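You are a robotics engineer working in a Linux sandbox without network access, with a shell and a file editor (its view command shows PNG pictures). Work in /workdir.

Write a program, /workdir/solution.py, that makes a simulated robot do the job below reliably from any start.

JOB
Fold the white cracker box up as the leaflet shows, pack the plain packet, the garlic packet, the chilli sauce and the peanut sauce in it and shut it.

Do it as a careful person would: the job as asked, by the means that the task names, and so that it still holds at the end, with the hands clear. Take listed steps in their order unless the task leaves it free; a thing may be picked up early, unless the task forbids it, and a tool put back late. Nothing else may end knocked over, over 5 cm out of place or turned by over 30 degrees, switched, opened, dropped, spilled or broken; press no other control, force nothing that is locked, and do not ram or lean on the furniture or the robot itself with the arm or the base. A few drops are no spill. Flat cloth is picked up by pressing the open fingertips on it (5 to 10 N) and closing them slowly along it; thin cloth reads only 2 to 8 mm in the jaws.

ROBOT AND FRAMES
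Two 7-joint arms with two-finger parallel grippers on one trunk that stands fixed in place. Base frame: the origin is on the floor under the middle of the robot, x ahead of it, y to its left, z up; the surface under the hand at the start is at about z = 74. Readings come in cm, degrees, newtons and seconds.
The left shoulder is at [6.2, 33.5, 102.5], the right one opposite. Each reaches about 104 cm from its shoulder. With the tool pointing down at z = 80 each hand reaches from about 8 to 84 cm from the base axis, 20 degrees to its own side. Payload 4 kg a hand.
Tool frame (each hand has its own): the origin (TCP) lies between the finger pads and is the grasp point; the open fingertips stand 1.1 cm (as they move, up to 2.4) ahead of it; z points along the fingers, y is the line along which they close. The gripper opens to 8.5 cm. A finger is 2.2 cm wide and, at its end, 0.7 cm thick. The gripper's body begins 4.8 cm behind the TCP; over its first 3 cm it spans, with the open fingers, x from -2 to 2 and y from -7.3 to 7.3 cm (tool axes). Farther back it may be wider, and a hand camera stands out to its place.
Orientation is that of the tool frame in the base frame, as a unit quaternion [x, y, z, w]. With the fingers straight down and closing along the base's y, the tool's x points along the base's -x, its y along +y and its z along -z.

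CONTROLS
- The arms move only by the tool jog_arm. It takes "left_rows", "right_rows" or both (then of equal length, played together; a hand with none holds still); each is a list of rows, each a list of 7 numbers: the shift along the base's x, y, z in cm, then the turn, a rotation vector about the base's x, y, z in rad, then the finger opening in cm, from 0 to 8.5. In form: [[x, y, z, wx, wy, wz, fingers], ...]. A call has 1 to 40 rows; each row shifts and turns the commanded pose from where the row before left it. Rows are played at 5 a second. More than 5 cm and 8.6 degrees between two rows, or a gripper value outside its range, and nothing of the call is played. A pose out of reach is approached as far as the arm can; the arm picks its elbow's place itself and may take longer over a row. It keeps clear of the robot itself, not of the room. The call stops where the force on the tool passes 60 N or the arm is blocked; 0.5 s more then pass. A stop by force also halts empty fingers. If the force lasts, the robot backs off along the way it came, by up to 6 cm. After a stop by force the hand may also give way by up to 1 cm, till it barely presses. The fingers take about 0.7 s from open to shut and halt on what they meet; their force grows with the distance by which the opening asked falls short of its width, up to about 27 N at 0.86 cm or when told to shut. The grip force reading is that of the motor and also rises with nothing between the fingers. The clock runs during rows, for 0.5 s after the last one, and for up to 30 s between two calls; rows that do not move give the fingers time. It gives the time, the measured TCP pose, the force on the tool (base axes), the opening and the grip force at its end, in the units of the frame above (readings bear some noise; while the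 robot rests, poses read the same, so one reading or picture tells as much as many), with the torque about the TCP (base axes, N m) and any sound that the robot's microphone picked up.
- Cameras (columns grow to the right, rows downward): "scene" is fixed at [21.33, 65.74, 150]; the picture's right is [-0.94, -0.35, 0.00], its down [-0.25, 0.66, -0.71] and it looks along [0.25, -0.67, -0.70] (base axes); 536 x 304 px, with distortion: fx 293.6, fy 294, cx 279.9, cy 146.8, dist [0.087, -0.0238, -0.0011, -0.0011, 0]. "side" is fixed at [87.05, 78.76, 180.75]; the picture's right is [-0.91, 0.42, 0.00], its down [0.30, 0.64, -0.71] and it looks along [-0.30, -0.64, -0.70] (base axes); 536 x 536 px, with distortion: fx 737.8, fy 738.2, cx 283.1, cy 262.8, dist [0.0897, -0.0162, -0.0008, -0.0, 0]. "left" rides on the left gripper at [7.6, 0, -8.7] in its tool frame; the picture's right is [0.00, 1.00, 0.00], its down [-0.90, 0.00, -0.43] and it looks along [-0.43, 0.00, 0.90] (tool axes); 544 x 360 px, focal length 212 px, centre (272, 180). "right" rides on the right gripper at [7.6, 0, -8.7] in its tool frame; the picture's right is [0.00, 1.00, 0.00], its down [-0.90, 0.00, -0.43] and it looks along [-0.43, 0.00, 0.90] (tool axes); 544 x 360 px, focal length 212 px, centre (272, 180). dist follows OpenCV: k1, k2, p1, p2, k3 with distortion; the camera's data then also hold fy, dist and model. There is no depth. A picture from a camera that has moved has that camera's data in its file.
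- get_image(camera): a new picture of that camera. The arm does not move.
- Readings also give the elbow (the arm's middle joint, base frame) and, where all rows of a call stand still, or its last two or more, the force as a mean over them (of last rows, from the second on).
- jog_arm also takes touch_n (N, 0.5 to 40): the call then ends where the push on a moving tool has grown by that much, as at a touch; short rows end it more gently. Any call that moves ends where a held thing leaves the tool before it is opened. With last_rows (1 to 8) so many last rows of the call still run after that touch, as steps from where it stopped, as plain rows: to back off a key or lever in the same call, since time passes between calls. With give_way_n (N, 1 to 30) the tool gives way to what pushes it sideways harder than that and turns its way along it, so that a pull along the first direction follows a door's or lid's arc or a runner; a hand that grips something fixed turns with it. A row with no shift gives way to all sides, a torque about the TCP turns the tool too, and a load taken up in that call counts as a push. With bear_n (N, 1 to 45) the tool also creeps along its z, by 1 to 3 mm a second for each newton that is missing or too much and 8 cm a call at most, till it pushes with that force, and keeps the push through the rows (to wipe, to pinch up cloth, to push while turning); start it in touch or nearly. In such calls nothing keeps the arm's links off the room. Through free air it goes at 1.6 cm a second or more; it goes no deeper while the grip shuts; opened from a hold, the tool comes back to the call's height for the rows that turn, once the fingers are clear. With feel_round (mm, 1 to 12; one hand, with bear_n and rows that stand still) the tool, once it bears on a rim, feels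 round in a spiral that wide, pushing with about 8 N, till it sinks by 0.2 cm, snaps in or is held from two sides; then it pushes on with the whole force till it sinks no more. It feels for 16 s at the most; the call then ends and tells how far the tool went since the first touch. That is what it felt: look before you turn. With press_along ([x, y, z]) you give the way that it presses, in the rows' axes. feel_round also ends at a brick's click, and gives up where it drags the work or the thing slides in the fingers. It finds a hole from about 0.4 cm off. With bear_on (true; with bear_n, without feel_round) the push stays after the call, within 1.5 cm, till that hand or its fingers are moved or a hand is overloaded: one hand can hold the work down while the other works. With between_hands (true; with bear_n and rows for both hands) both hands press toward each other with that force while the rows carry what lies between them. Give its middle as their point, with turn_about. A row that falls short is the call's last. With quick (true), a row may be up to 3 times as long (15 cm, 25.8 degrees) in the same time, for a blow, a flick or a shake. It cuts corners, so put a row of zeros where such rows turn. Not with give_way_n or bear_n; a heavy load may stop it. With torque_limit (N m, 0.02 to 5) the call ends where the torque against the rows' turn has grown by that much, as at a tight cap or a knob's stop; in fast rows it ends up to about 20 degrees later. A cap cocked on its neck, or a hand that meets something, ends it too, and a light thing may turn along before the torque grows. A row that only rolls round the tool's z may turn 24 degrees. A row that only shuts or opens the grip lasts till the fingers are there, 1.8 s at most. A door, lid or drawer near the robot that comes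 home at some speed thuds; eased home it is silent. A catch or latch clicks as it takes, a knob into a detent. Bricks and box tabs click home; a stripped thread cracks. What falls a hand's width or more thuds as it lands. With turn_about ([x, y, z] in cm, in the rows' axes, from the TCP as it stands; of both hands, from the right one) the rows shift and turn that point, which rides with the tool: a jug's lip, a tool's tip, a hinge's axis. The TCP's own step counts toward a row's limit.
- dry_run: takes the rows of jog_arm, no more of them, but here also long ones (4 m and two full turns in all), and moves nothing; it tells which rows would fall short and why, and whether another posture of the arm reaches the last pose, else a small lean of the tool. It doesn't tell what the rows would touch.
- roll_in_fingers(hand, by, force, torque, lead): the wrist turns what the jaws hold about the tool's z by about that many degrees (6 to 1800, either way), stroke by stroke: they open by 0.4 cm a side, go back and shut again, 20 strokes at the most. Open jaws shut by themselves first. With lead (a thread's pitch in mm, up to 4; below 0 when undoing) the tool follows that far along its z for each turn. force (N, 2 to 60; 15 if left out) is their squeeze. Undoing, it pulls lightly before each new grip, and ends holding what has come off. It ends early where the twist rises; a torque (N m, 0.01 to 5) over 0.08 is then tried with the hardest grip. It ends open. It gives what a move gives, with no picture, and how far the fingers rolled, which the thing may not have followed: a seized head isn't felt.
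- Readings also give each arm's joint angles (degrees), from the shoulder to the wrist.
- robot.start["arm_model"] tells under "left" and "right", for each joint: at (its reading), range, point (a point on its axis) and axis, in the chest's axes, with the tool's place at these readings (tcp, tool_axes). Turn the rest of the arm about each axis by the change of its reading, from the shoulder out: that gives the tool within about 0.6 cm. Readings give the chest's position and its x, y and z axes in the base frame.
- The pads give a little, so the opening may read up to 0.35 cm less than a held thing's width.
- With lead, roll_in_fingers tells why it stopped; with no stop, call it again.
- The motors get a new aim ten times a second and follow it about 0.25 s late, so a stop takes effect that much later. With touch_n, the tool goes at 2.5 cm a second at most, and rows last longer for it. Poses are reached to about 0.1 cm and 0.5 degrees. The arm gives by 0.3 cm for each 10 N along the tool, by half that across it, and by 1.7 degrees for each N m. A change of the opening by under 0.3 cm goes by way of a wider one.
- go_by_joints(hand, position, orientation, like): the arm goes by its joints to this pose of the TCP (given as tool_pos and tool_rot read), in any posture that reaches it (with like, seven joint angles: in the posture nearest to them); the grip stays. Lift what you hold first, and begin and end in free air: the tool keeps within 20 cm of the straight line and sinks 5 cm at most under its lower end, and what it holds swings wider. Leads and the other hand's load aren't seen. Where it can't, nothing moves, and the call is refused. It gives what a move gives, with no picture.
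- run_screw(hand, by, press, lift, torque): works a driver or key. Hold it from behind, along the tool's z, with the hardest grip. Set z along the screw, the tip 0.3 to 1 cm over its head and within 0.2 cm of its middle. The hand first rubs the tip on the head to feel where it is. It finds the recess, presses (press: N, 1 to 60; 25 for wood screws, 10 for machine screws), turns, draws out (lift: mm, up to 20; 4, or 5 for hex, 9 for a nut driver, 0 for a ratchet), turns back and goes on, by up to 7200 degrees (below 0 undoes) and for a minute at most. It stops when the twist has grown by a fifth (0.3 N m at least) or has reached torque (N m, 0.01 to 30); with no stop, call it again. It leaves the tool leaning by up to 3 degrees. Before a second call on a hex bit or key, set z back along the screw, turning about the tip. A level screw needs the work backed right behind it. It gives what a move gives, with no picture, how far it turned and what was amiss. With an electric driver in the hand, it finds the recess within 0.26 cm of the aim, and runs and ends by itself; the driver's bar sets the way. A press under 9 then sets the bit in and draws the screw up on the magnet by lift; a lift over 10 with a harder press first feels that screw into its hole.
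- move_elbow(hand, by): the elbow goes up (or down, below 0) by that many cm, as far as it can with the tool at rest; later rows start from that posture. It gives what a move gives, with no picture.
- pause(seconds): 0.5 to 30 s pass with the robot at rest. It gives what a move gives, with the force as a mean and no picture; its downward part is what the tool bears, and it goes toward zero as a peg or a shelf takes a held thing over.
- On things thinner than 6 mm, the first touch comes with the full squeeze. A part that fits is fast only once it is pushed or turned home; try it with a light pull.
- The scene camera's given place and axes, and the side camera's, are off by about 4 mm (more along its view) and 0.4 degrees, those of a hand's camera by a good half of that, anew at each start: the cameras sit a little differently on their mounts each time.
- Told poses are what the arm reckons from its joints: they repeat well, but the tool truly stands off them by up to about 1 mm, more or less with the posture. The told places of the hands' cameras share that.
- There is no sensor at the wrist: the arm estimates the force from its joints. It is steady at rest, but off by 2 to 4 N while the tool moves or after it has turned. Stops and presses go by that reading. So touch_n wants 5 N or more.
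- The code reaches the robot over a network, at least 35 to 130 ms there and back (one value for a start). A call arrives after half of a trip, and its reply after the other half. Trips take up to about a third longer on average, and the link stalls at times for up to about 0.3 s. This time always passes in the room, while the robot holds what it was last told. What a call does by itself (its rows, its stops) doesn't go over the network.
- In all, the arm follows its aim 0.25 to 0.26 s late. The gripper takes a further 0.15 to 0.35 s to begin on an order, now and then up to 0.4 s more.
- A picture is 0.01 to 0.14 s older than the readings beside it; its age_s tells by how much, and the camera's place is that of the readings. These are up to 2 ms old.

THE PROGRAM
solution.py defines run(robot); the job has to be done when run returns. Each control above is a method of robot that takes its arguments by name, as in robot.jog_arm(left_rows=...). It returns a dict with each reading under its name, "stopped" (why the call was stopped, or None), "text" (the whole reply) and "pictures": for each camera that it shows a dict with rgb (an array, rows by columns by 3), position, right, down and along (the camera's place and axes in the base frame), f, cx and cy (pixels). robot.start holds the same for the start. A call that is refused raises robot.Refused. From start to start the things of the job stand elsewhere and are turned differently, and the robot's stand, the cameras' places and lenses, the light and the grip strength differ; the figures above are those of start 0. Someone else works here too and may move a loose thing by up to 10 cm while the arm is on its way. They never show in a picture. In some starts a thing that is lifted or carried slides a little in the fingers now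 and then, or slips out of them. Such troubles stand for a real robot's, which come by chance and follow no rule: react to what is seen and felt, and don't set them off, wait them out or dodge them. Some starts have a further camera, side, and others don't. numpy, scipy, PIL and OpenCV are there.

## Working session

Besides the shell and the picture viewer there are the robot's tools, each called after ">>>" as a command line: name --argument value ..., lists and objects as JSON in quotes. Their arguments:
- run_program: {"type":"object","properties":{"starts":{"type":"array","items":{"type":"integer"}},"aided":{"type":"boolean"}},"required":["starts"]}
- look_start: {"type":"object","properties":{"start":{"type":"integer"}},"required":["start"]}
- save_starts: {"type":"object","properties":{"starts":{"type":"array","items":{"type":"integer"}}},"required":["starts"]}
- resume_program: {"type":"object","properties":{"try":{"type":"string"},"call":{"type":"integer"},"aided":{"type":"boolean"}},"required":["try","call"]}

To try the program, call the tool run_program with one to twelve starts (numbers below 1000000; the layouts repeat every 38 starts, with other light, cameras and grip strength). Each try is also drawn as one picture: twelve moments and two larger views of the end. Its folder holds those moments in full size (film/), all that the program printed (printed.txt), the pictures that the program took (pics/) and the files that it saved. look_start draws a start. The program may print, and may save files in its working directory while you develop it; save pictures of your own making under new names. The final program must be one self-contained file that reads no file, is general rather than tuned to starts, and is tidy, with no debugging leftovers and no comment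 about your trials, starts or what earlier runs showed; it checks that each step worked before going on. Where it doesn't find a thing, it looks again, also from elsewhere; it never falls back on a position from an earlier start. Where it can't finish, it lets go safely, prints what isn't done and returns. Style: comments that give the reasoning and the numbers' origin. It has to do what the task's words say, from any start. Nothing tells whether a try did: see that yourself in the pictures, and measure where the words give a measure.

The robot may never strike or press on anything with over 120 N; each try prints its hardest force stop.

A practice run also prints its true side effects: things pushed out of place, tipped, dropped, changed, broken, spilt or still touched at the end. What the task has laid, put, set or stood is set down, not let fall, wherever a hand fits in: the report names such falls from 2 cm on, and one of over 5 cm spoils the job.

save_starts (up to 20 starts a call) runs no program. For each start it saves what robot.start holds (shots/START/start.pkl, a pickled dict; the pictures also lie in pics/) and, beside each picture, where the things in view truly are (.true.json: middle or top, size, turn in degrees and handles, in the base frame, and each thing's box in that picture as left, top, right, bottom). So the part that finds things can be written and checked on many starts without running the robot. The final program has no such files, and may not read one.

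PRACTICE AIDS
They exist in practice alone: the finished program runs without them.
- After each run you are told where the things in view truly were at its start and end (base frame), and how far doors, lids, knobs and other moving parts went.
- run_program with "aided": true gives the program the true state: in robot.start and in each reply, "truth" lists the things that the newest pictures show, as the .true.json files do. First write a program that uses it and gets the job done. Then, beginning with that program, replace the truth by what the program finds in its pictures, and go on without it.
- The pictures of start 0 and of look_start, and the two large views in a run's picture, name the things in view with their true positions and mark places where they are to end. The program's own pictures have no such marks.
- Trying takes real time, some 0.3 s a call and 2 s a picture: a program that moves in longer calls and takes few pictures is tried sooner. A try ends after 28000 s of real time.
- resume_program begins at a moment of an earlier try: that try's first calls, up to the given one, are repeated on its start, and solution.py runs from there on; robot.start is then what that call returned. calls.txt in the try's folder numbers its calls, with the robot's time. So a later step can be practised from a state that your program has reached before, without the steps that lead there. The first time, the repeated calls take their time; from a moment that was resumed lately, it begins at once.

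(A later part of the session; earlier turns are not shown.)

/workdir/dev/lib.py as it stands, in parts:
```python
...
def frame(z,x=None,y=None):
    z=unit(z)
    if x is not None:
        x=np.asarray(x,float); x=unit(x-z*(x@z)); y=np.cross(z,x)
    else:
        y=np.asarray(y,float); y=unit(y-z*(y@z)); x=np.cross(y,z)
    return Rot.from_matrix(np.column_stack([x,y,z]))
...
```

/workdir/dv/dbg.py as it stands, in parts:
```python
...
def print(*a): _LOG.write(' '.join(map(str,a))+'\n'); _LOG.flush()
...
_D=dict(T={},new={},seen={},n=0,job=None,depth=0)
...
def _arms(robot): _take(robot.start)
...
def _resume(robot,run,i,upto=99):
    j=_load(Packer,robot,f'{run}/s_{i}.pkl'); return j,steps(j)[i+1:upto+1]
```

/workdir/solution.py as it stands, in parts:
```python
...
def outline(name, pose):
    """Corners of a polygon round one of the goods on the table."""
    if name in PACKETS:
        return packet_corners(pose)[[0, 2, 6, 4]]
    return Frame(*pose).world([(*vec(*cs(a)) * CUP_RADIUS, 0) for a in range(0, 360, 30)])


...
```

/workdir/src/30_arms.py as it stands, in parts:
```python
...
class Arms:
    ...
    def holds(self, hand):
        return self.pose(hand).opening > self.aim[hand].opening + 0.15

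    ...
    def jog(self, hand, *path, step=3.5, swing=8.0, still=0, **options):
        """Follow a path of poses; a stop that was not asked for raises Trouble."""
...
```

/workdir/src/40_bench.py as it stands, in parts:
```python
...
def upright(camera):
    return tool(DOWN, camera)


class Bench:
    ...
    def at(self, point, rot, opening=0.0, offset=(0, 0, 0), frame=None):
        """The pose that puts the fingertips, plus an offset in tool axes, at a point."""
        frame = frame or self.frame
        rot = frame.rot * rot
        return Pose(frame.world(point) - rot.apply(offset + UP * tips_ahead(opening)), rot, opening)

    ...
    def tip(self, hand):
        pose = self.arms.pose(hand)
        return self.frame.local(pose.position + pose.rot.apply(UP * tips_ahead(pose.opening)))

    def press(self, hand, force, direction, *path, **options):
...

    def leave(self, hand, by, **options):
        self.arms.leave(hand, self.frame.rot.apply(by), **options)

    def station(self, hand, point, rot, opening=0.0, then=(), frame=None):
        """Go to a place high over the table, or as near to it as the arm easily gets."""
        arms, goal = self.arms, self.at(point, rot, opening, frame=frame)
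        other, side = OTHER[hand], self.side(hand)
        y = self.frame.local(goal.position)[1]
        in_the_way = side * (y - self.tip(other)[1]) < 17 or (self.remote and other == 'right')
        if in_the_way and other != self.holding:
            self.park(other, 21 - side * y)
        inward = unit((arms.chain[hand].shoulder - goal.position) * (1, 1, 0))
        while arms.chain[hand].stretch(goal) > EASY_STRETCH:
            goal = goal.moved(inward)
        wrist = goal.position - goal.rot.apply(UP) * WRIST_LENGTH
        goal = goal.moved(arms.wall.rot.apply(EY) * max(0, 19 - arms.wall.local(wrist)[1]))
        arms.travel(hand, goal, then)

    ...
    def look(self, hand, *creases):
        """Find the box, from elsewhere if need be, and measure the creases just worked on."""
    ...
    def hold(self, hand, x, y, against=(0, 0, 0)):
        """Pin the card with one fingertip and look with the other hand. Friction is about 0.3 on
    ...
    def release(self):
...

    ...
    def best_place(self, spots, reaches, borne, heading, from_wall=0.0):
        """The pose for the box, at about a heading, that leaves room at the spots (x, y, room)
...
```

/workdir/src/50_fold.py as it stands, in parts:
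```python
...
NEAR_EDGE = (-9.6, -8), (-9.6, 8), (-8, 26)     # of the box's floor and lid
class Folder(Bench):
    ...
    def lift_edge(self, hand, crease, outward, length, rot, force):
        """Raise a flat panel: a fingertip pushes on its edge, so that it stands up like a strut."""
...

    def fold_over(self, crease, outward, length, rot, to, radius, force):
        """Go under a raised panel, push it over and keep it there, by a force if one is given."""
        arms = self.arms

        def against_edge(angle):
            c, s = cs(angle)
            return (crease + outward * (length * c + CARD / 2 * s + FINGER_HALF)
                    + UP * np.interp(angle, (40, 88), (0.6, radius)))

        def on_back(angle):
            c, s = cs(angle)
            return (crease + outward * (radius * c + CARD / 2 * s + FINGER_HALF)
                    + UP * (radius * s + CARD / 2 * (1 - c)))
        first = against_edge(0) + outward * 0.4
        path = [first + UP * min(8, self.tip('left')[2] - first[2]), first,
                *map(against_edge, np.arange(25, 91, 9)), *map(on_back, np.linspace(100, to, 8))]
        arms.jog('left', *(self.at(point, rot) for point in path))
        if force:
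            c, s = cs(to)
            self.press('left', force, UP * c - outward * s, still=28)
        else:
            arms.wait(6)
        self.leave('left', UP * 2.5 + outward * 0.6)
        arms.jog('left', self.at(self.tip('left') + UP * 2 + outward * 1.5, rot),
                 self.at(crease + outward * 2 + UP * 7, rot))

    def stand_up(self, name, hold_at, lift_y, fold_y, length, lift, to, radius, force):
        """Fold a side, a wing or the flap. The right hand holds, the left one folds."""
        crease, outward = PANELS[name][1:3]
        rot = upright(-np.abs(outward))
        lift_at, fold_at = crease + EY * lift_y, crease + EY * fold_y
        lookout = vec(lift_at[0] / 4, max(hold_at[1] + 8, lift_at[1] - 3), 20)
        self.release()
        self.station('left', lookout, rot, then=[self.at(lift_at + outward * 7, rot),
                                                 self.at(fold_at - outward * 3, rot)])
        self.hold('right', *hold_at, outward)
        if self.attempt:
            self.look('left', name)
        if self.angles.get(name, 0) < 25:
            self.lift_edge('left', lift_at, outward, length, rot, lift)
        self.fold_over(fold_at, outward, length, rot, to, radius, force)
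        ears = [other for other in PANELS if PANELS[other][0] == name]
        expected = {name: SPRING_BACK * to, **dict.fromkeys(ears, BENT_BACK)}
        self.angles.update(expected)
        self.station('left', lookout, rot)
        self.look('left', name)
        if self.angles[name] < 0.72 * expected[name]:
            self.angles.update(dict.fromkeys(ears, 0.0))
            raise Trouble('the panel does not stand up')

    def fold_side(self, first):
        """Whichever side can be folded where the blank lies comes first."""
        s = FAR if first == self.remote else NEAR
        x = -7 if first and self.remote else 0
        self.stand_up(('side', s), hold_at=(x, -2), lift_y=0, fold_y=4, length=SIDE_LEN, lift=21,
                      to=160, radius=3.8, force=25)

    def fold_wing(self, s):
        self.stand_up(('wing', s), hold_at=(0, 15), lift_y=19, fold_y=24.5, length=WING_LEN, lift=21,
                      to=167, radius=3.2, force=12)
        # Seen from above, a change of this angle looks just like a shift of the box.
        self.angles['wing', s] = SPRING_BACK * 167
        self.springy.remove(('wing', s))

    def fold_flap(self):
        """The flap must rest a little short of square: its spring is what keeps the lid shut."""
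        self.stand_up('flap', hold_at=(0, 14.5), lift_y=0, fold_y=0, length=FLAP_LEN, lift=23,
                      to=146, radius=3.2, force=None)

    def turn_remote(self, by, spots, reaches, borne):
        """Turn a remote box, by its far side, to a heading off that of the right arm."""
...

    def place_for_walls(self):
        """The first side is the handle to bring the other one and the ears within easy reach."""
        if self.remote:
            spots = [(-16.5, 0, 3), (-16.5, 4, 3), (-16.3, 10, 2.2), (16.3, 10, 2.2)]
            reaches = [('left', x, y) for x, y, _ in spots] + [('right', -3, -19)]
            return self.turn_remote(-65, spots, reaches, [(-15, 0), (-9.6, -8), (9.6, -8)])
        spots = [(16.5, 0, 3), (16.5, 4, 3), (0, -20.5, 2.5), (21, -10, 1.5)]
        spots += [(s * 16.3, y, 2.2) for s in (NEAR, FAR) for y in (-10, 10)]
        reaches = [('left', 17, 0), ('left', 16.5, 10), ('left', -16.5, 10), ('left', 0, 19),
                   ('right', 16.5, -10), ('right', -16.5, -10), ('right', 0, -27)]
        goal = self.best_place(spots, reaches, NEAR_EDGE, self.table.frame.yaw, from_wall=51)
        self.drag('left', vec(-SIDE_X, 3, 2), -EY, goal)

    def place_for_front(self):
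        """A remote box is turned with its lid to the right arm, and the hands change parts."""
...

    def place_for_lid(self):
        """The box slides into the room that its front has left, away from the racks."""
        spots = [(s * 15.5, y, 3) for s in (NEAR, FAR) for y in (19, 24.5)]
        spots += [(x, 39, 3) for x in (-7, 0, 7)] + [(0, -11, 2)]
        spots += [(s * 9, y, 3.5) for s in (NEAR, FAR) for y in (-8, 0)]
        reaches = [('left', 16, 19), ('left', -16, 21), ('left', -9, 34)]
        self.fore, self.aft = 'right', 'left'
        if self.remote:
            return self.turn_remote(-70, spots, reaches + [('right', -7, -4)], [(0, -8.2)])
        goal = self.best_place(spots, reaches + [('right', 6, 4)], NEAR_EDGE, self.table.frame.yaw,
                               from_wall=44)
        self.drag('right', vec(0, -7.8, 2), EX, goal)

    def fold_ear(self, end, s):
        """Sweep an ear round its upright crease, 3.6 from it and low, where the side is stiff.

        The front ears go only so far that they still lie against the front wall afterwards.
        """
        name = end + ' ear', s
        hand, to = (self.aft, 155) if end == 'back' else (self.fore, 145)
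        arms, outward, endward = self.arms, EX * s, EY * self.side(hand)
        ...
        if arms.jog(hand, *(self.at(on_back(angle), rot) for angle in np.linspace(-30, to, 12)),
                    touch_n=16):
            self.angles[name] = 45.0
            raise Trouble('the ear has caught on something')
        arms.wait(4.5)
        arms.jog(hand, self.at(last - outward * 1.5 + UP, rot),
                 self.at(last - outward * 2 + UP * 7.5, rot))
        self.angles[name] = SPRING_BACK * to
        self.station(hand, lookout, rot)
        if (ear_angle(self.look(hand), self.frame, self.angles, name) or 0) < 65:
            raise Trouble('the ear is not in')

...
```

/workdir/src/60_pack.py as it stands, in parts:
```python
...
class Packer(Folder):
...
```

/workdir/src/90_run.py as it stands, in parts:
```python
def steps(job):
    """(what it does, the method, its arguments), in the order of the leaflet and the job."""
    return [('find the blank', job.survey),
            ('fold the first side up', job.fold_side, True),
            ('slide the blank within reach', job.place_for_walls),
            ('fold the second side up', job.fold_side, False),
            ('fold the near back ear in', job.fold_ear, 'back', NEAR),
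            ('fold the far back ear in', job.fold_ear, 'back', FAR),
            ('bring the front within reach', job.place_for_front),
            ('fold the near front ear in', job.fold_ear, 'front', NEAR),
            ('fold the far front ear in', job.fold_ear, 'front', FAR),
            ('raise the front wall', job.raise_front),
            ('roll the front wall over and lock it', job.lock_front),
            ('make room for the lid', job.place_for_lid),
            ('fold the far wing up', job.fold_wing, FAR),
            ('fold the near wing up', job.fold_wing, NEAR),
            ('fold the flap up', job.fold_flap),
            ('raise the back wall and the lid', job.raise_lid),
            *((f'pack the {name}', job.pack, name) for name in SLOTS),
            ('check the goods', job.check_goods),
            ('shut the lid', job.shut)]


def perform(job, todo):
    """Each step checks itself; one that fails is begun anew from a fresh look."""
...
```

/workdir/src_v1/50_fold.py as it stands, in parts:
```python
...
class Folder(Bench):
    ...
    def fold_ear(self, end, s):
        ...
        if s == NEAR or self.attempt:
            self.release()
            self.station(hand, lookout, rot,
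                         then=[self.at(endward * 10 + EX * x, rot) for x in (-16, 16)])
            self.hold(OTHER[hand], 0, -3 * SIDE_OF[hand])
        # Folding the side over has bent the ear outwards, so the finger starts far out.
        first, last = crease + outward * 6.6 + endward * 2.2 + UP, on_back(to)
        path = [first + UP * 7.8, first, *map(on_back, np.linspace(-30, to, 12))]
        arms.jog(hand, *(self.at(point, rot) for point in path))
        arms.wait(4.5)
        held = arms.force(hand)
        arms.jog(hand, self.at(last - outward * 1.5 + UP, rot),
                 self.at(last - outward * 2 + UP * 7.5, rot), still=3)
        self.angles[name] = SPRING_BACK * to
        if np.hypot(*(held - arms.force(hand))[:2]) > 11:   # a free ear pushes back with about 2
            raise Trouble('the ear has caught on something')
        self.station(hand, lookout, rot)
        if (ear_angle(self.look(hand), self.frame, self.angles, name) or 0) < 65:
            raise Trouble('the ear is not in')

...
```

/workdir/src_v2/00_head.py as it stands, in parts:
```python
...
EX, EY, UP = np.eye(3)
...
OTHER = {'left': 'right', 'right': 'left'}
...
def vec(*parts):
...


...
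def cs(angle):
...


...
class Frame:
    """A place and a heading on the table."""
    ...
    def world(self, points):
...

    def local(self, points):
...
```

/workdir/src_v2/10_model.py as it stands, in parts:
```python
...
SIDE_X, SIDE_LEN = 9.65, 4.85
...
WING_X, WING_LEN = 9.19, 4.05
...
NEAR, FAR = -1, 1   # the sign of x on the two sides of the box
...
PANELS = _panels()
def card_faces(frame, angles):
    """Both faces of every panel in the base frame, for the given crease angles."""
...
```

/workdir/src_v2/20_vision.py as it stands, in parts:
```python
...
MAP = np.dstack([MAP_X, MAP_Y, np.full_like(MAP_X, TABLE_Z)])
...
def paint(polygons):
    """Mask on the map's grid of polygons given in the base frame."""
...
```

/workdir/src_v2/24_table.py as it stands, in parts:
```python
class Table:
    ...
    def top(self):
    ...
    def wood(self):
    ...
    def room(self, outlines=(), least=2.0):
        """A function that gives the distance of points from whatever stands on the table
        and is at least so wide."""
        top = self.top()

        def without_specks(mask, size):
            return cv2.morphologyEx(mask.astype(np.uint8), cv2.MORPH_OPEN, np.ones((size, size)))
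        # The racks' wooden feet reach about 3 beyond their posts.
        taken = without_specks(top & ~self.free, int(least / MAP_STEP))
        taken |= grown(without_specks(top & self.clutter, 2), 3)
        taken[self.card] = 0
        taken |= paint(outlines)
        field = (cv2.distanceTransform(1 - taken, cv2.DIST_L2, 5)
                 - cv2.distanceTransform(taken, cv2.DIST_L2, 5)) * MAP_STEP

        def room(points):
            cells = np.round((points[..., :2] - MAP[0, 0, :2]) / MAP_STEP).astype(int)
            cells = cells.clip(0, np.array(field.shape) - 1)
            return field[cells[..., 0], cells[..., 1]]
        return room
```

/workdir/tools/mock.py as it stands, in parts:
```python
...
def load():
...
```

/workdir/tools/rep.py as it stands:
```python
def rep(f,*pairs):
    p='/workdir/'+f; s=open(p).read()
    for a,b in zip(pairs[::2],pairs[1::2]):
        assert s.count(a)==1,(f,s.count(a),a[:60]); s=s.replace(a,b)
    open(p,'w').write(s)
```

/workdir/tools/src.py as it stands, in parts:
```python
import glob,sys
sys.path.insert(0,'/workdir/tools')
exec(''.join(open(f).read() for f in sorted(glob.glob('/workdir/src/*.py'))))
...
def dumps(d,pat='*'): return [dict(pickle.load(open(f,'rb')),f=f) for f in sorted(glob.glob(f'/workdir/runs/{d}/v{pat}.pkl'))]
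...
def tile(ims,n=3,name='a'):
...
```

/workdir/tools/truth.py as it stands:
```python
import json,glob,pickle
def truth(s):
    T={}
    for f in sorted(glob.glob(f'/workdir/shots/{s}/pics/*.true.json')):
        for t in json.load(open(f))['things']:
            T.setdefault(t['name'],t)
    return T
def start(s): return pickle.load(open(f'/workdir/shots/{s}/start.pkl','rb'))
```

View /workdir/runs/085_start1/film/11_638s.png

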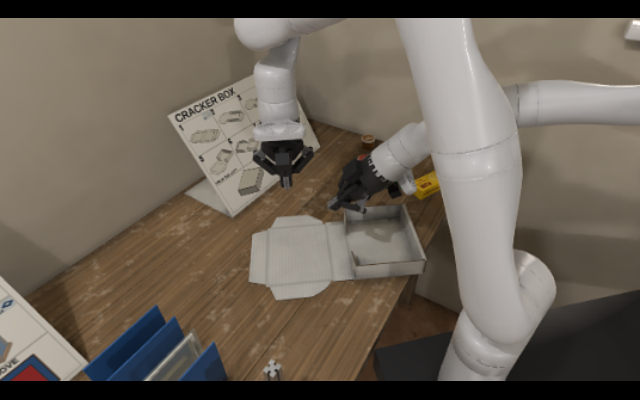

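View /workdir/runs/085_start1/film/00_60s.png

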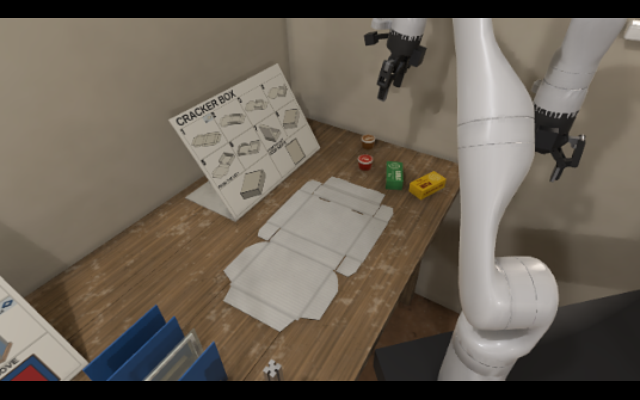

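```bash
cd /workdir; export OMP_NUM_THREADS=1 OPENBLAS_NUM_THREADS=1
cat > /tmp/e.py <<'E'
import sys; sys.path.insert(0,'/workdir/tools')
from rep import rep
rep('src/50_fold.py',
"def fold_over(self, crease, outward, length, rot, to, radius, force):","def fold_over(self, hand, crease, outward, length, rot, to, radius, force):",
"min(8, self.tip('left')[2] - first[2])","min(8, self.tip(hand)[2] - first[2])",
"""        arms.jog('left', *(self.at(point, rot) for point in path))
        if force:
            c, s = cs(to)
            self.press('left', force,""","""        arms.jog(hand, *(self.at(point, rot) for point in path))
        if force:
            c, s = cs(to)
            self.press(hand, force,""",
"""        self.leave('left', UP * 2.5 + outward * 0.6)
        arms.jog('left', self.at(self.tip('left') + UP * 2""","""        self.leave(hand, UP * 2.5 + outward * 0.6)
        arms.jog(hand, self.at(self.tip(hand) + UP * 2""",
'''    def stand_up(self, name, hold_at, lift_y, fold_y, length, lift, to, radius, force):
        """Fold a side, a wing or the flap. The right hand holds, the left one folds."""
        crease, outward = PANELS[name][1:3]
        rot = upright(-np.abs(outward))
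''','''    def stand_up(self, name, hand, hold_at, lift_y, fold_y, length, lift, to, radius, force):
        """Fold a side, a wing or the flap with one hand, while the other one holds."""
        crease, outward = PANELS[name][1:3]
        rot, side = upright(-np.abs(outward)), self.side(hand)
''',
"""max(hold_at[1] + 8, lift_at[1] - 3), 20)
        self.release()
        self.station('left', lookout, rot, then=[self.at(lift_at + outward * 7, rot),
                                                 self.at(fold_at - outward * 3, rot)])
        self.hold('right', *hold_at, outward)
        if self.attempt:
            self.look('left', name)
        if self.angles.get(name, 0) < 25:
            self.lift_edge('left', lift_at, outward, length, rot, lift)
        self.fold_over(fold_at,""","""side * max(side * hold_at[1] + 8, side * lift_at[1] - 3), 20)
        self.release()
        self.station(hand, lookout, rot, then=[self.at(lift_at + outward * 7, rot),
                                               self.at(fold_at - outward * 3, rot)])
        self.hold(OTHER[hand], *hold_at, outward)
        if self.attempt:
            self.look(hand, name)
        if self.angles.get(name, 0) < 25:
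            self.lift_edge(hand, lift_at, outward, length, rot, lift)
        self.fold_over(hand, fold_at,""",
"""        self.station('left', lookout, rot)
        self.look('left', name)
        if self.angles[name] < 0.72""","""        self.station(hand, lookout, rot)
        self.look(hand, name)
        if self.angles[name] < 0.72""",
"""self.stand_up(('side', s), hold_at=(x, -2), lift_y=0, fold_y=4, length=SIDE_LEN, lift=21,
                      to=160,""","""self.stand_up(('side', s), 'left', (x, -2), lift_y=0, fold_y=4, length=SIDE_LEN, lift=21,
                      to=160,""",
"""        self.stand_up(('wing', s), hold_at=(0, 15), lift_y=19, fold_y=24.5, length=WING_LEN, lift=21,
""","""        hold_y, lift_y, fold_y = (26.5, 22.5, 17.5) if self.remote else (15, 19, 24.5)
        self.stand_up(('wing', s), 'left', (0, hold_y), lift_y, fold_y, length=WING_LEN, lift=21,
""",
"self.stand_up('flap', hold_at=(0, 14.5), lift_y","self.stand_up('flap', self.aft, (0, 14.5), lift_y",
"""            return self.turn_remote(-65, spots, reaches, [(-15, 0), (-9.6, -8), (9.6, -8)])""",
"""            return self.turn_remote(-95, spots, reaches, [(-9.6, -3), (9.6, -3)])""",
"""        spots = [(s * 15.5, y, 3) for s in (NEAR, FAR) for y in (19, 24.5)]
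        spots += [(x, 39, 3) for x in (-7, 0, 7)] + [(0, -11, 2)]
        spots += [(s * 9, y, 3.5) for s in (NEAR, FAR) for y in (-8, 0)]
        reaches = [('left', 16, 19), ('left', -16, 21), ('left', -9, 34)]
        self.fore, self.aft = 'right', 'left'
        if self.remote:
            return self.turn_remote(-70, spots, reaches + [('right', -7, -4)], [(0, -8.2)])
        goal = self.best_place(spots, reaches + [('right', 6, 4)], NEAR_EDGE, self.table.frame.yaw,
                               from_wall=44)
        self.drag('right', vec(0, -7.8, 2), EX, goal)
""","""        spots = [(s * 15.5, y, 3) for s in (NEAR, FAR) for y in (19, 24.5)]
        spots += [(x, 39, 3) for x in (-7, 0, 7)] + [(0, -11, 2)]
        reaches = [('left', 16, 19), ('left', -16, 21)]
        if self.remote:
            return self.turn_remote(80, spots, reaches + [('right', 0, 31)], [(0, 27)])
        spots += [(s * 9, y, 3.5) for s in (NEAR, FAR) for y in (-8, 0)]
        goal = self.best_place(spots, reaches + [('left', -9, 34), ('right', 6, 4)], NEAR_EDGE,
                               self.table.frame.yaw, from_wall=44)
        self.drag('right', vec(0, -7.8, 2), EX, goal)

    def place_for_packing(self):
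        \"\"\"A remote box is turned back, with its front to the right arm.\"\"\"
        if self.remote:
            self.fore, self.aft = 'right', 'left'
            spots = [(s * 9, y, 3.5) for s in (NEAR, FAR) for y in (-8, 0, 21)] + [(0, 33, 3)]
            reaches = [('left', -9, 21), ('left', -3, -3), ('left', 0, 34), ('right', 0, -14)]
            self.turn_remote(-70, spots, reaches, [(-4, -8.2), (4, -8.2)])
""")
rep('src/40_bench.py',"(self.remote and other == 'right')","(self.remote and other == self.fore == 'right')")
rep('src/90_run.py',"""            ('raise the back wall""","""            ('bring the box within reach', job.place_for_packing),
            ('raise the back wall""")
E
python3 /tmp/e.py
cat > tools/t18.py <<'E'
from src import *
import types
def job(i,run='085_start1'):
    S=pickle.load(open(f'/workdir/runs/{run}/s_{i}.pkl','rb')); st=start(1)
    j=Packer(types.SimpleNamespace(start=st))
    j.frame=Frame(*S['frame']); j.angles=S['angles']; j.remote,j.fore,j.aft,j.packer=S['roles']; vars(j.table).update(S['table']); j.arms.wall=j.table.frame=Frame(*j.table.frame); j.goods=S['goods']
    return j
def draw(j,f):
    room=j.table.room([outline(*i) for i in j.goods.items()])(MAP); im=np.zeros((*room.shape,3),np.uint8); im[j.table.top()]=(120,90,60); im[room<0]=(200,0,0)
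    im[paint([fc[0] for fc in card_faces(f,j.angles).values()])>0]=255
    return cv2.resize(im[::-1,::-1],None,fx=1,fy=1)
ims=[]
def drag(j,h,spot,cam,g):
    R=j.arms.chain['right'].shoulder; L=j.arms.chain['left'].shoulder
    r=lambda p,S=R:round(np.linalg.norm((g.world((*p,0))-S)[:2]))
    print(j.frame.pose,g.pose,'table',j.table.frame.local(g.origin)[:2],'R',{p:r(p) for p in[(0,-8),(0,-2),(0,3),(0,26.5)]},'L',{p:r(p,L) for p in[(-16.5,0),(-16.5,10),(16,22),(-16,22),(-3,-3),(-9,21)]}); ims.append(draw(j,g)); j.frame=g
Packer.drag=drag
j=job(1); j.place_for_walls(); j.angles=job(5).angles; j.place_for_front(); j.angles=job(10).angles; j.place_for_lid(); j.angles.update({('wing',1):100,('wing',-1):100,'flap':85}); j.place_for_packing()
tile(ims,4)
E
cd tools; python3 t18.py
```

```text
[53.4  48.04 48.2 ] [ 39.4   45.04 -35.01] table [15.   53.88] R {(0, -8): 77, (0, -2): 83, (0, 3): 88, (0, 26.5): 111} L {(-16.5, 0): 29, (-16.5, 10): 39, (16, 22): 63, (-16, 22): 51, (-3, -3): 31, (-9, 21): 51}
[ 39.4   45.04 -35.01] [ 47.4   41.04 142.17] table [17.88 45.41] R {(0, -8): 93, (0, -2): 87, (0, 3): 82, (0, 26.5): 59} L {(-16.5, 0): 55, (-16.5, 10): 50, (16, 22): 15, (-16, 22): 45, (-3, -3): 46, (-9, 21): 39}
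[ 47.4   41.04 142.17] [ 57.4   47.04 133.14] table [29.21 42.64] R {(0, -8): 103, (0, -2): 97, (0, 3): 92, (0, 26.5): 70} L {(-16.5, 0): 63, (-16.5, 10): 56, (16, 22): 26, (-16, 22): 48, (-3, -3): 57, (-9, 21): 43}
[ 57.4   47.04 133.14] [43.4  35.04 -8.39] table [10.82 43.95] R {(0, -8): 70, (0, -2): 76, (0, 3): 81, (0, 26.5): 103} L {(-16.5, 0): 22, (-16.5, 10): 26, (16, 22): 60, (-16, 22): 36, (-3, -3): 34, (-9, 21): 39}
```

View /workdir/view/a.png

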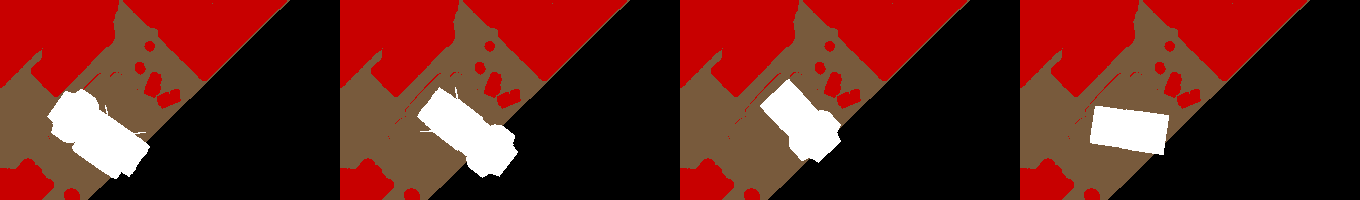

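```bash
cd /workdir; export OMP_NUM_THREADS=1 OPENBLAS_NUM_THREADS=1
cat > /tmp/e.py <<'E'
import sys; sys.path.insert(0,'/workdir/tools')
from rep import rep
rep('src/24_table.py',"without_specks(top & ~self.free, int","without_specks(top & ~self.wood(), int")
E
python3 /tmp/e.py; cd tools; python3 t18.py
```

```text
[53.4  48.04 48.2 ] [ 45.4   36.04 -39.01] table [12.94 43.26] R {(0, -8): 72, (0, -2): 78, (0, 3): 83, (0, 26.5): 106} L {(-16.5, 0): 30, (-16.5, 10): 39, (16, 22): 66, (-16, 22): 51, (-3, -3): 35, (-9, 21): 52}
[ 45.4   36.04 -39.01] [ 44.4   40.04 135.66] table [15.04 46.81] R {(0, -8): 90, (0, -2): 85, (0, 3): 80, (0, 26.5): 58} L {(-16.5, 0): 51, (-16.5, 10): 45, (16, 22): 12, (-16, 22): 40, (-3, -3): 43, (-9, 21): 34}
[ 44.4   40.04 135.66] [ 58.4   48.04 135.66] table [30.62 42.65] R {(0, -8): 104, (0, -2): 99, (0, 3): 94, (0, 26.5): 71} L {(-16.5, 0): 64, (-16.5, 10): 57, (16, 22): 28, (-16, 22): 50, (-3, -3): 59, (-9, 21): 45}
[ 58.4   48.04 135.66] [ 47.4   33.04 -12.58] table [12.25 39.72] R {(0, -8): 70, (0, -2): 76, (0, 3): 81, (0, 26.5): 103} L {(-16.5, 0): 26, (-16.5, 10): 30, (16, 22): 64, (-16, 22): 39, (-3, -3): 38, (-9, 21): 43}
```

View /workdir/view/a.png

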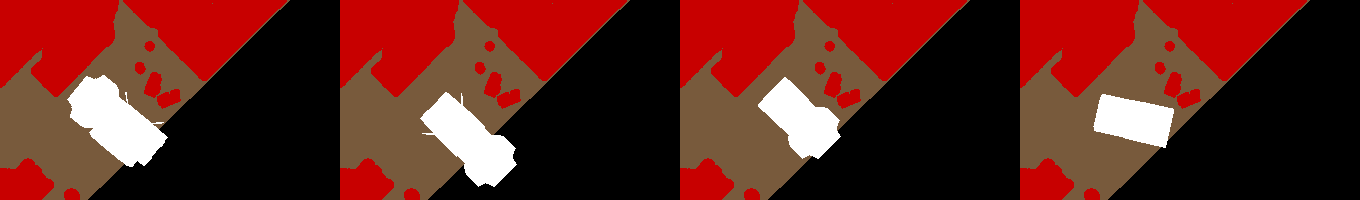

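```bash
cd /workdir; export OMP_NUM_THREADS=1 OPENBLAS_NUM_THREADS=1
cat > /tmp/e.py <<'E'
import sys; sys.path.insert(0,'/workdir/tools')
from rep import rep
rep('src/50_fold.py',"spots = [(s * 9, y, 3.5) for s in (NEAR, FAR) for y in (-8, 0, 21)] + [(0, 33, 3)]","spots = [(x, y, 3.5) for x in (-9, 0, 9) for y in (-11, 0, 21, 31)]")
E
python3 /tmp/e.py; ./build all.py; python3 tools/kmock.py 1 2; grep -n "Could\|Not done\|==" /tmp/kmock1.txt | cut -c1-120 | tail -30; cat dv/all.py
```

```text
1 t676 c299 apart2.7@60 wall5.1@325 lim4@330l[-28,28,-32,141,-25,-16,-139] miss0@357 end-49.5@0 | 53,47,48 -> 45,37,-39 ; 45,37,-39 -> 45,39,136 ; 45,39,136 -> 58,48,136 ; 58,48,136 -> 46,34,-12 ['Could not roll the front wall over and lock it: the fingers missed the inner wall.']
2 t598 c277 apart2.1@50 wall7.7@137 lim13@12r[78,32,92,97,-32,85,-162] miss0@332 end-49.5@0 | 59,6,-6 -> 51,3,0 ; 51,3,0 -> 51,-4,0 ['Could not roll the front wall over and lock it: the fingers missed the inner wall.']
2:17 == 0 survey t=39  
8:35 == 1 fold_side t=76  
12:47 == 2 place_for_walls t=99  
18:66 == 3 fold_side t=143  
22:83 == 4 fold_ear t=168  
24:90 == 5 fold_ear t=181  
28:104 == 6 place_for_front t=215  
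32:118 == 7 fold_ear t=238  
34:125 == 8 fold_ear t=252  
38:142 == 9 raise_front t=293  
42:Could not roll the front wall over and lock it: the fingers missed the inner wall.
45:162 == 10 lock_front t=322  
49:174 == 11 place_for_lid t=341  
55:193 == 12 fold_wing t=374  
61:217 == 13 fold_wing t=412  
67:240 == 14 fold_flap t=454  
71:252 == 15 place_for_packing t=477  
75:271 == 16 raise_lid t=509  
84:289 == 17 pack t=536  
92:304 == 18 pack t=558  
100:319 == 19 pack t=579  
108:335 == 20 pack t=608  
109:335 == 21 check_goods t=608  
112:357 == 22 shut t=656  
_run0=run
def run(robot):
    _run0(robot); j=_D['job']; j.arms.wait(20); print('wait',_D['new'].get('lid',{}).get('now'))
```

```bash
cd /workdir; cat > dv/e1.py <<'E'
def run(robot):
    _arms(robot); j,st=_resume(robot,'080_start1',0,22); _D['n']=17
    globals()['ATTEMPTS']=3
    perform(j,st)
E
./build e1.py
```

```text
(no output)
```

>>> resume_program --try "080_start1" --call 17 --aided true

```text
start 1: the program ran to its end; ended at 905 s after 392 calls; force stops 0; side effects: none; picture: runs/086_start1/film.png
truly, at the start (base frame, cm): white cracker box middle [53.1, 47.2, 74.1], turned 47.0 degrees; plain packet middle [59.7, 15.2, 75.7], turned 112.0 degrees; white cracker box inside top [53.0, 47.3, 74.3], turned 47.0 degrees; garlic packet middle [66.6, 23.0, 75.7], turned 159.0 degrees; chilli sauce middle [75.0, 29.6, 75.7], turned 59.0 degrees; peanut sauce middle [86.5, 25.0, 75.7], turned 102.0 degrees; white cracker box back wall middle [45.4, 54.5, 74.1], turned to -0.0 degrees (shut 90.0, open 0.0); white cracker box right back ear middle [53.7, 63.2, 74.1], turned to 0.0 degrees (shut 90.0, open 0.0); white cracker box lid middle [38.1, 61.4, 74.1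], turned to 0.0 degrees (shut 90.0, open 0.0); white cracker box right lid wing middle [45.5, 69.6, 74.1], turned to 0.0 degrees (shut 90.0, open 0.0); white cracker box right side middle [61.4, 56.0, 74.1], turned to 0.0 degrees (shut 90.0, open 0.0); white cracker box left back ear middle [37.2, 45.7, 74.1], turned to 0.0 degrees (shut 90.0, open 0.0); white cracker box left lid wing middle [30.3, 53.6, 74.1], turned to 0.0 degrees (shut 90.0, open 0.0); white cracker box lid flap middle [31.1, 68.0, 74.1], turned to 0.0 degrees (shut 90.0, open 0.0); white cracker box left side middle [44.8, 38.4, 74.1], turned to 0.0 degrees (shut 90.0, open 0.0); white cracker box front wall middle [60.8, 39.9, 74.1], turned to -0.0 degrees (shut 90.0, open 0.0)
truly, at the end (base frame, cm): white cracker box middle [45.5, 32.9, 74.1], turned -12.0 degrees; plain packet middle [43.7, 37.4, 76.0], turned 168.0 degrees; white cracker box inside top [45.5, 33.0, 74.3], turned -12.0 degrees; garlic packet middle [42.6, 30.6, 76.0], turned 168.0 degrees; chilli sauce middle [51.4, 35.0, 76.0], turned 63.0 degrees; peanut sauce middle [86.5, 25.0, 75.7], turned 102.0 degrees; white cracker box wall top middle [43.8, 25.2, 78.9], turned to 94.2 degrees (shut 90.0, open 0.0); white cracker box left front ear middle [37.3, 26.6, 76.5], turned to 89.6 degrees (shut 90.0, open 0.0); white cracker box front wall middle [43.8, 24.9, 76.6], turned to 89.4 degrees (shut 90.0, open 0.0); white cracker box inner wall middle [43.9, 25.6, 76.5], turned to 85.0 degrees (shut 90.0, open 0.0); white cracker box right side middle [54.9, 30.8, 76.6], turned to 90.2 degrees (shut 90.0, open 0.0); white cracker box right front ear middle [50.4, 23.8, 76.5], turned to 89.6 degrees (shut 90.0, open 0.0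); white cracker box right back ear middle [54.0, 39.1, 76.5], turned to 88.6 degrees (shut 90.0, open 0.0); white cracker box right lid wing middle [58.1, 49.2, 81.7], turned to 101.0 degrees (shut 90.0, open 0.0); white cracker box left side middle [36.1, 34.9, 76.6], turned to 90.1 degrees (shut 90.0, open 0.0); leaflet middle [81.7, 62.8, 87.3], turned -46.0 degrees
truly, parts that move: white cracker box back wall turns from 90 (shut) to 0 (open) degrees: -0 at the start, -0.6 to 28.8 on the way, 28.8 at the end; white cracker box right back ear turns from 90 (shut) to 0 (open) degrees: 0 at the start, -78.8 to 153 on the way, 88.6 at the end; white cracker box lid turns from 90 (shut) to 0 (open) degrees: 0 at the start, -7.7 to 1.4 on the way, -1.7 at the end; white cracker box right lid wing turns from 90 (shut) to 0 (open) degrees: 0 at the start, 0 to 172 on the way, 101 at the end; white cracker box right side turns from 90 (shut) to 0 (open) degrees: 0 at the start, 0 to 161.2 on the way, 90.2 at the end; white cracker box left back ear turns from 90 (shut) to 0 (open) degrees: 0 at the start, -78.9 to 149.4 on the way, 87.2 at the end; white cracker box left lid wing turns from 90 (shut) to 0 (open) degrees: 0 at the start, 0 to 172 on the way, 99.1 at the end; white cracker box lid flap turns from 90 (shut) to 0 (open) degrees: 0 at the start, -9.7 to 140.6 on the way, 82.1 at the end
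```

```bash
cd /workdir; grep -v "changed by as much\|TEXT.*left the tool" runs/086_start1/log.txt | cut -c1-170
```

```text
21 look r e(0.0,-0.1,-0.1) 117/125  
25 pin r(-5.7,-1.9,0.6) F(-7,-3,23) 
26 look l e(-0.0,-0.0,0.1) 138/158  
31 lift_edge e(0.3,0.1,-0.9) RS=27
35 fold_over e(0.2,-0.0,-1.1) RS=93 RFE=-43 RBE=-43
38 look l e(-0.0,-0.1,0.1) 147/168 RS~93 
38 == 1 fold_side t=110 e(-0.0,-0.1,0.1) 
38 best_place 53,48,48 -> 44,37,-39 
44 look l e(0.1,-0.2,-0.1) 98/127  
50 look l e(0.0,-0.1,0.0) 111/138  RS=90
50 == 2 place_for_walls t=139 e(0.0,-0.1,0.0) 
55 look r e(0.2,-0.1,0.0) 124/152  
60 pin r(-0.5,-1.6,0.8) F(7,3,30) 
61 look l e(0.2,0.1,0.0) 145/193  
66 lift_edge e(-0.1,0.3,0.4) LS=18
70 fold_over e(-0.1,0.3,0.7) LS=94 LFE=-43 LBE=-43
73 look l e(0.1,0.0,0.2) 144/202 LS~86 
73 == 3 fold_side t=202 e(0.1,0.0,0.2) 
81 look r e(0.3,-0.2,0.2) 112/157  
87 pin r(-0.0,-2.8,0.8) F(-2,1,29) 
88 look l e(0.1,0.0,0.1) 137/191  
96 look l e(0.1,0.0,0.0) 132/188  LS=85 LBE=87
  ear~ 89.0
96 == 4 fold_ear t=245 e(0.1,0.0,0.0) 
103 look l e(0.2,0.0,0.3) 133/189  RS=86 RBE=89
  ear~ 90.5
103 == 5 fold_ear t=264 e(0.2,0.0,0.3) 
103 best_place 44,37,-40 -> 46,38,137 
110 look l e(0.0,-0.1,-0.1) 102/138  
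117 look l e(0.1,-0.1,0.1) 82/134  RS=90
117 == 6 place_for_front t=308 e(0.1,-0.1,0.1) 
122 look r e(0.2,-0.1,0.2) 116/154  
127 pin r(0.0,2.7,0.8) F(-1,-5,27) 
128 look l e(0.0,-0.1,-0.1) 97/153  
135 look l e(-0.0,-0.1,0.1) 95/142  LFE=84
  ear~ 81.5
135 == 7 fold_ear t=348 e(-0.0,-0.1,0.1) 
142 look l e(-0.0,-0.1,0.2) 61/149  RS=85 RFE=82
  ear~ 80.0
142 == 8 fold_ear t=367 e(-0.0,-0.1,0.2) 
148 pin r(0.2,1.8,0.8) F(-2,6,30) 
149 look l e(0.1,-0.1,-0.3) 85/146  
156 lift_front e(-0.0,-0.2,0.1) FW=6 WT=43 IW=14
161 look l e(-0.0,-0.1,-0.1) 93/132 FW~37 FW=35 WT=23 IW=1
161 == 9 raise_front t=426 e(-0.0,-0.1,-0.1) 
164 tip_front e(-0.0,-0.1,0.1) LFE=94 RFE=94 FW=88 WT=76 IW=10
168 roll_front e(-0.0,-0.1,0.1) LS=90 RS=90 LFE=90 RFE=90 WT=97 IW=59
  TEXT 174 heard: click, click
175 seat_front e(-0.0,-0.2,0.1) WT=95 IW=84
176 == 10 lock_front t=456 e(0.1,0.3,0.3) 
176 best_place 46,38,137 -> 58,48,137 
183 look l e(0.2,-0.1,0.1) 76/106  
189 look l e(0.2,-0.1,0.1) 100/110  
189 == 11 place_for_lid t=481 e(0.2,-0.1,0.1) 
194 look r e(0.2,-0.2,-0.0) 111/118  
200 pin r(0.3,26.1,0.8) F(-6,-2,32) 
201 look l e(0.2,-0.0,0.2) 151/199  
206 lift_edge e(0.1,0.2,0.2) RW=18
210 fold_over e(-0.0,0.2,0.5) RW=102
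213 look l e(0.1,0.0,0.2) 135/195 RW~103 
213 == 12 fold_wing t=526 e(0.1,0.0,0.2) 
221 look r e(0.2,-0.2,0.2) 103/112  
226 pin r(-0.2,26.5,0.8) F(6,-6,30) 
227 look l e(0.2,0.0,0.3) 146/204  
232 lift_edge e(1.2,-0.7,-1.6) LW=31
236 fold_over e(1.2,-0.7,-1.4) LW=101
239 look l e(0.2,-0.0,0.0) 143/196 LW~116 
239 == 13 fold_wing t=574 e(0.2,-0.0,0.0) 
248 look l e(-0.0,-0.2,-0.0) 67/106  
252 pin l(0.1,14.6,0.7) F(1,-11,38) 
253 look r e(0.1,-0.5,-0.6) 57/65  
258 lift_edge e(0.0,-0.5,0.1) FL=28
262 fold_over e(0.0,-0.5,0.0) FL=82
265 look r e(-0.2,-0.9,-0.1) 48/64 FL~90 
265 == 14 fold_flap t=631 e(-0.2,-0.9,-0.1) 
265 best_place 57,47,138 -> 46,33,-12 
270 look l e(0.2,0.0,0.1) 87/96  
277 look l e(0.1,-0.2,-0.1) 87/94  
277 == 15 place_for_packing t=660 e(0.1,-0.2,-0.1) 
282 look r e(0.2,-0.1,-0.2) 104/133  
288 pin r(2.9,-6.8,5.6) F(2,-1,26) 
289 look l e(0.1,-0.1,0.1) 60/107  
301 look l e(0.1,-0.3,0.1) 80/115 BW~27 BW=29
301 == 16 raise_lid t=710 e(0.1,-0.3,0.1) 
304 look l e(0.1,-0.2,0.3) 101/121  
304 plan_grip plain packet -67.1,0.0,0.0,0.0,7.0 way 0 
307 notice pl err(0.3,-0.1,-1) true in box(17.6,-14.3,1.7,-56) 
309 notice pl err(0.1,-0.1,0) true in box(17.6,-14.3,1.7,-56) 
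312 pick g=4.60 25N 
313 carry g=4.60 pl? 
316 set_down e(0.1,-0.2,0.3) 
319 look l e(0.1,-0.3,0.4) 85/123  
319 == 17 pack t=766 e(0.1,-0.3,0.4) 
319 plan_grip garlic packet -25.8,0.0,0.0,0.0,7.0 way 0 
321 notice ga err(0.1,-0.0,1) true in box(22.9,-5.1,1.7,-11) 
323 notice ga err(0.1,1.3,-1) true in box(23.5,-9.8,1.7,-7) 
323 plan_grip garlic packet -20.4,0.0,0.0,0.0,7.0 way 0 
326 notice ga err(0.0,-0.1,-1) true in box(23.8,-11.7,1.7,-6) 
326 plan_grip garlic packet -18.5,0.0,0.0,0.0,7.0 way 0 
328 notice ga err(0.1,-0.1,-0) true in box(23.8,-11.7,1.7,-6) 
330 notice ga err(-0.2,-0.1,-0) true in box(23.8,-11.7,1.7,-6) 
333 pick g=4.84 40N 
334 carry g=4.84 ga? 
337 set_down e(0.1,-0.3,0.4) 
341 look l e(0.1,-0.3,0.4) 79/121  
343 look l e(0.1,-0.3,0.2) 58/106  
343 == 18 pack t=798 e(0.1,-0.3,0.2) 
343 plan_grip chilli sauce 345.0,0.0,0.0,0.0,7.0 way 0 
346 notice ch err(0.0,-0.1) true in box(29.5,3.1,1.7) 
348 notice ch err(0.1,-0.2) true in box(29.5,3.1,1.7) 
351 pick g=4.73 42N 
352 carry g=4.73 ch? 
355 set_down e(0.1,-0.3,0.2) 
358 look l e(0.1,-0.3,0.4) 73/121  
358 == 19 pack t=826 e(0.1,-0.3,0.4) 
358 plan_grip peanut sauce 150.0,30.0,0.0,0.0,7.0 way 180 
361 notice pe err(-0.1,-0.0) true in box(41.7,1.0,1.7) 
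366 FAIL 20 e(0.1,-0.3,0.4) 
Could not pack the peanut sauce: the peanut sauce is not where it was.
371 look l e(0.0,-0.2,0.3) 96/135  
373 look l e(0.1,-0.3,0.1) 76/105  
376 look l e(0.0,-0.1,0.3) 73/115  
379 plan_grip peanut sauce 150.0,30.0,0.0,0.0,7.0 way 180 
382 notice pe err(-0.1,-0.0) true in box(41.7,1.0,1.7) 
387 FAIL 20 e(0.0,-0.1,0.3) 
Could not pack the peanut sauce: the peanut sauce is not where it was.
392 look l e(0.0,-0.2,0.3) 82/123  
394 look l e(0.1,-0.2,0.0) 80/106  
397 look l e(0.0,-0.2,0.2) 70/115  
400 plan_grip peanut sauce 150.0,30.0,0.0,0.0,7.0 way 180 
403 notice pe err(-0.1,-0.0) true in box(41.7,1.0,1.7) 
408 FAIL 20 e(0.0,-0.2,0.2) 
Could not pack the peanut sauce: the peanut sauce is not where it was.
Not done: pack the peanut sauce; check the goods; shut the lid.
```

```bash
cd /workdir; export OMP_NUM_THREADS=1 OPENBLAS_NUM_THREADS=1; cat src/26_goods.py; cd tools; cat > t12.py <<'E'
from src import *
D=dumps('086_start1','36[0-6]*'); print([d['f'][-14:] for d in D])
tile([d['pic']['rgb'] for d in D],3)
for d in D: print(d['pic']['position'],d['pic']['along'],d['joints']['left'])
E
python3 t12.py
```

```text
# ---------------------------------------------------------------------------------------
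# The goods. Colours are (warmth, redness) less those of the wood, as read off pictures.
# ---------------------------------------------------------------------------------------

PLAIN, GARLIC, CHILLI, PEANUT = 'plain packet', 'garlic packet', 'chilli sauce', 'peanut sauce'
PACKETS, CUPS = (PLAIN, GARLIC), (CHILLI, PEANUT)
GOODS_HEIGHT = 3.4
PACKET_HALF = vec(5.0, 2.5)
CUP_RADIUS = 2.4


def packet_corners(pose, base=0.0):
    corners = [(x, y, base + z) for x in (-1, 1) for y in (-1, 1) for z in (0, GOODS_HEIGHT)]
    return Frame(*pose).world(np.array(corners) * (*PACKET_HALF, 1))


def outline(name, pose):
    """Corners of a polygon round one of the goods on the table."""
    if name in PACKETS:
        return packet_corners(pose)[[0, 2, 6, 4]]
    return Frame(*pose).world([(*vec(*cs(a)) * CUP_RADIUS, 0) for a in range(0, 360, 30)])


def patches(view, wood, name):
    """Outlines, in pixels, of what may be the yellow or the green packet.

    Shadows beside a packet take on its colour, and glare bleaches it, so no one threshold does.
    """
    warmth, redness, light = np.moveaxis(np.nan_to_num(view.colour - wood), -1, 0)
    hue = (light > -1.8) & (warmth > 0.15 if name == PLAIN else warmth < -0.1)
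    plain, strong = hue & (redness < -0.13), hue & (redness < -0.24)
    glare = (light > 0.45) | (warmth < -0.35) & (light > -0.3)
    for mask in (plain, strong, plain | glare):
        mask = cv2.morphologyEx(mask.astype(np.uint8), cv2.MORPH_OPEN, np.ones((2, 2)),
                                anchor=(0, 0))
        mask = cv2.morphologyEx(mask, cv2.MORPH_CLOSE, np.ones((7, 7)))
        for contour in cv2.findContours(mask, cv2.RETR_EXTERNAL, cv2.CHAIN_APPROX_NONE)[0]:
            inside = cv2.fillPoly(np.zeros_like(mask), [contour], 1) > 0
            if inside.sum() > 70 and plain[inside].mean() > 0.4:
                yield contour[:, 0] + 0.75


def find_packet(view, wood, name, base=0.0):
    """(pose, doubt) of a packet; doubt is the misfit of its outline in cm."""
    eye = view.place()[0]
    ways = np.array([cs(angle) for angle in range(0, 360, 10)]).T
    best = None, np.inf
    for pixels in patches(view, wood, name):
        rays = view.rays(pixels)
        if rays[:, 2].max() > -0.2:
            continue
        flat = behind(eye, eye + rays, TABLE_Z + base + 0.7 * GOODS_HEIGHT)[:, :2]
        middle, (first, second), yaw = cv2.minAreaRect(flat.astype(np.float32))
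        extent = (pixels @ ways).max(0)
        scale = np.linalg.norm(eye - (*middle, TABLE_Z)) / view.focal[0]

        def misses(pose):
            corners = np.nan_to_num(view.project(packet_corners(pose, base)))
            return ((corners @ ways).max(0) - extent) * scale
        fit = least_squares(misses, (*middle, yaw + 90 * (second > first)), x_scale=(1, 1, 10),
                            loss='soft_l1', f_scale=0.2)
        doubt = np.sqrt(np.mean(fit.fun ** 2))
        if doubt < min(best[1], 1.5):
            best = vec(*fit.x[:2], wrap(fit.x[2], 180)), doubt
    return best


def find_cups(view, wood, around, span, base=0.0):
    """{name: (pose, contrast)} of the cups within `span` of a point, found by their white rims."""
    step = 0.2
    offsets = np.arange(-span, span + 0.01, step)
    grid = np.dstack(np.meshgrid(around[0] + offsets, around[1] + offsets,
                                 TABLE_Z + base + GOODS_HEIGHT, indexing='ij'))
    colour = view.at(grid) - wood
    white = (colour[..., 2] - colour[..., 0]).astype(np.float32)
    rows, columns = np.indices(white.shape, np.float32)

    def ring(values, radius):
        return np.array([cv2.remap(values, columns + np.float32(s * radius / step),
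                                   rows + np.float32(c * radius / step), cv2.INTER_LINEAR,
                                   borderValue=np.nan) for c, s in map(cs, range(0, 360, 18))])
    # On the table a rim stands out from the wood round it; in the box, from its own lid.
    rim = np.max([ring(white, CUP_RADIUS - inset) for inset in (0.05, 0.2, 0.35)], axis=0)
    rise = np.nan_to_num(rim - ring(white, CUP_RADIUS + (-0.9 if base else 0.5)))
    # A rim must stand out nearly all round, and its lid must be red or brown.
    score = np.percentile(rise, 20, axis=0)
    lid = cv2.blur(np.nan_to_num(colour, nan=-9).astype(np.float32), (13, 13))
    score[(lid[..., 0] < -0.3) | (lid[..., 1] < -0.07)] = 0
    found = {}
    while score.max() > (0.58 if base else 0.25):    # rims reach about 1.2 and 0.7
        i, j = np.unravel_index(score.argmax(), score.shape)
        apart = np.hypot(rows - i, columns - j) * step
        weight = np.clip(rise.mean(0) - 0.7 * rise[:, i, j].mean(), 0, None) * (apart < 0.8)
        middle = (grid[..., :2] * weight[..., None]).sum((0, 1)) / weight.sum()
        name = CHILLI if lid[i, j, 1] > 0.1 else PEANUT     # about 0.28 and 0.0
        found.setdefault(name, (vec(*middle, 0), score[i, j]))
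        score[apart < 2 * CUP_RADIUS - 0.4] = 0
    return found


def find_goods(view, wood, around, span, base=0.0):
    """{name: pose} of the goods that a view shows whole."""
    found = {name: pose for name, (pose, _) in find_cups(view, wood, around, span, base).items()}
    for name in PACKETS:
        pose, doubt = find_packet(view, wood, name, base)
        if doubt < 0.6:
            found[name] = pose
    return found
['/v361_left.pkl', '/v363_left.pkl', '/v365_left.pkl']
[75.64 30.71 95.72] [ 0.72 -0.41 -0.57] [0.1, 56.3, 0.7, 46.7, -19.2, 52.0, -141.4]
[73.58 32.33 85.79] [ 0.71 -0.41 -0.57] [-2.7, 59.2, -2.4, 59.8, -22.1, 37.0, -133.3]
[70.57 35.39 90.78] [ 0.71 -0.41 -0.57] [-6.9, 51.8, -5.0, 66.3, -20.3, 38.4, -132.0]
```

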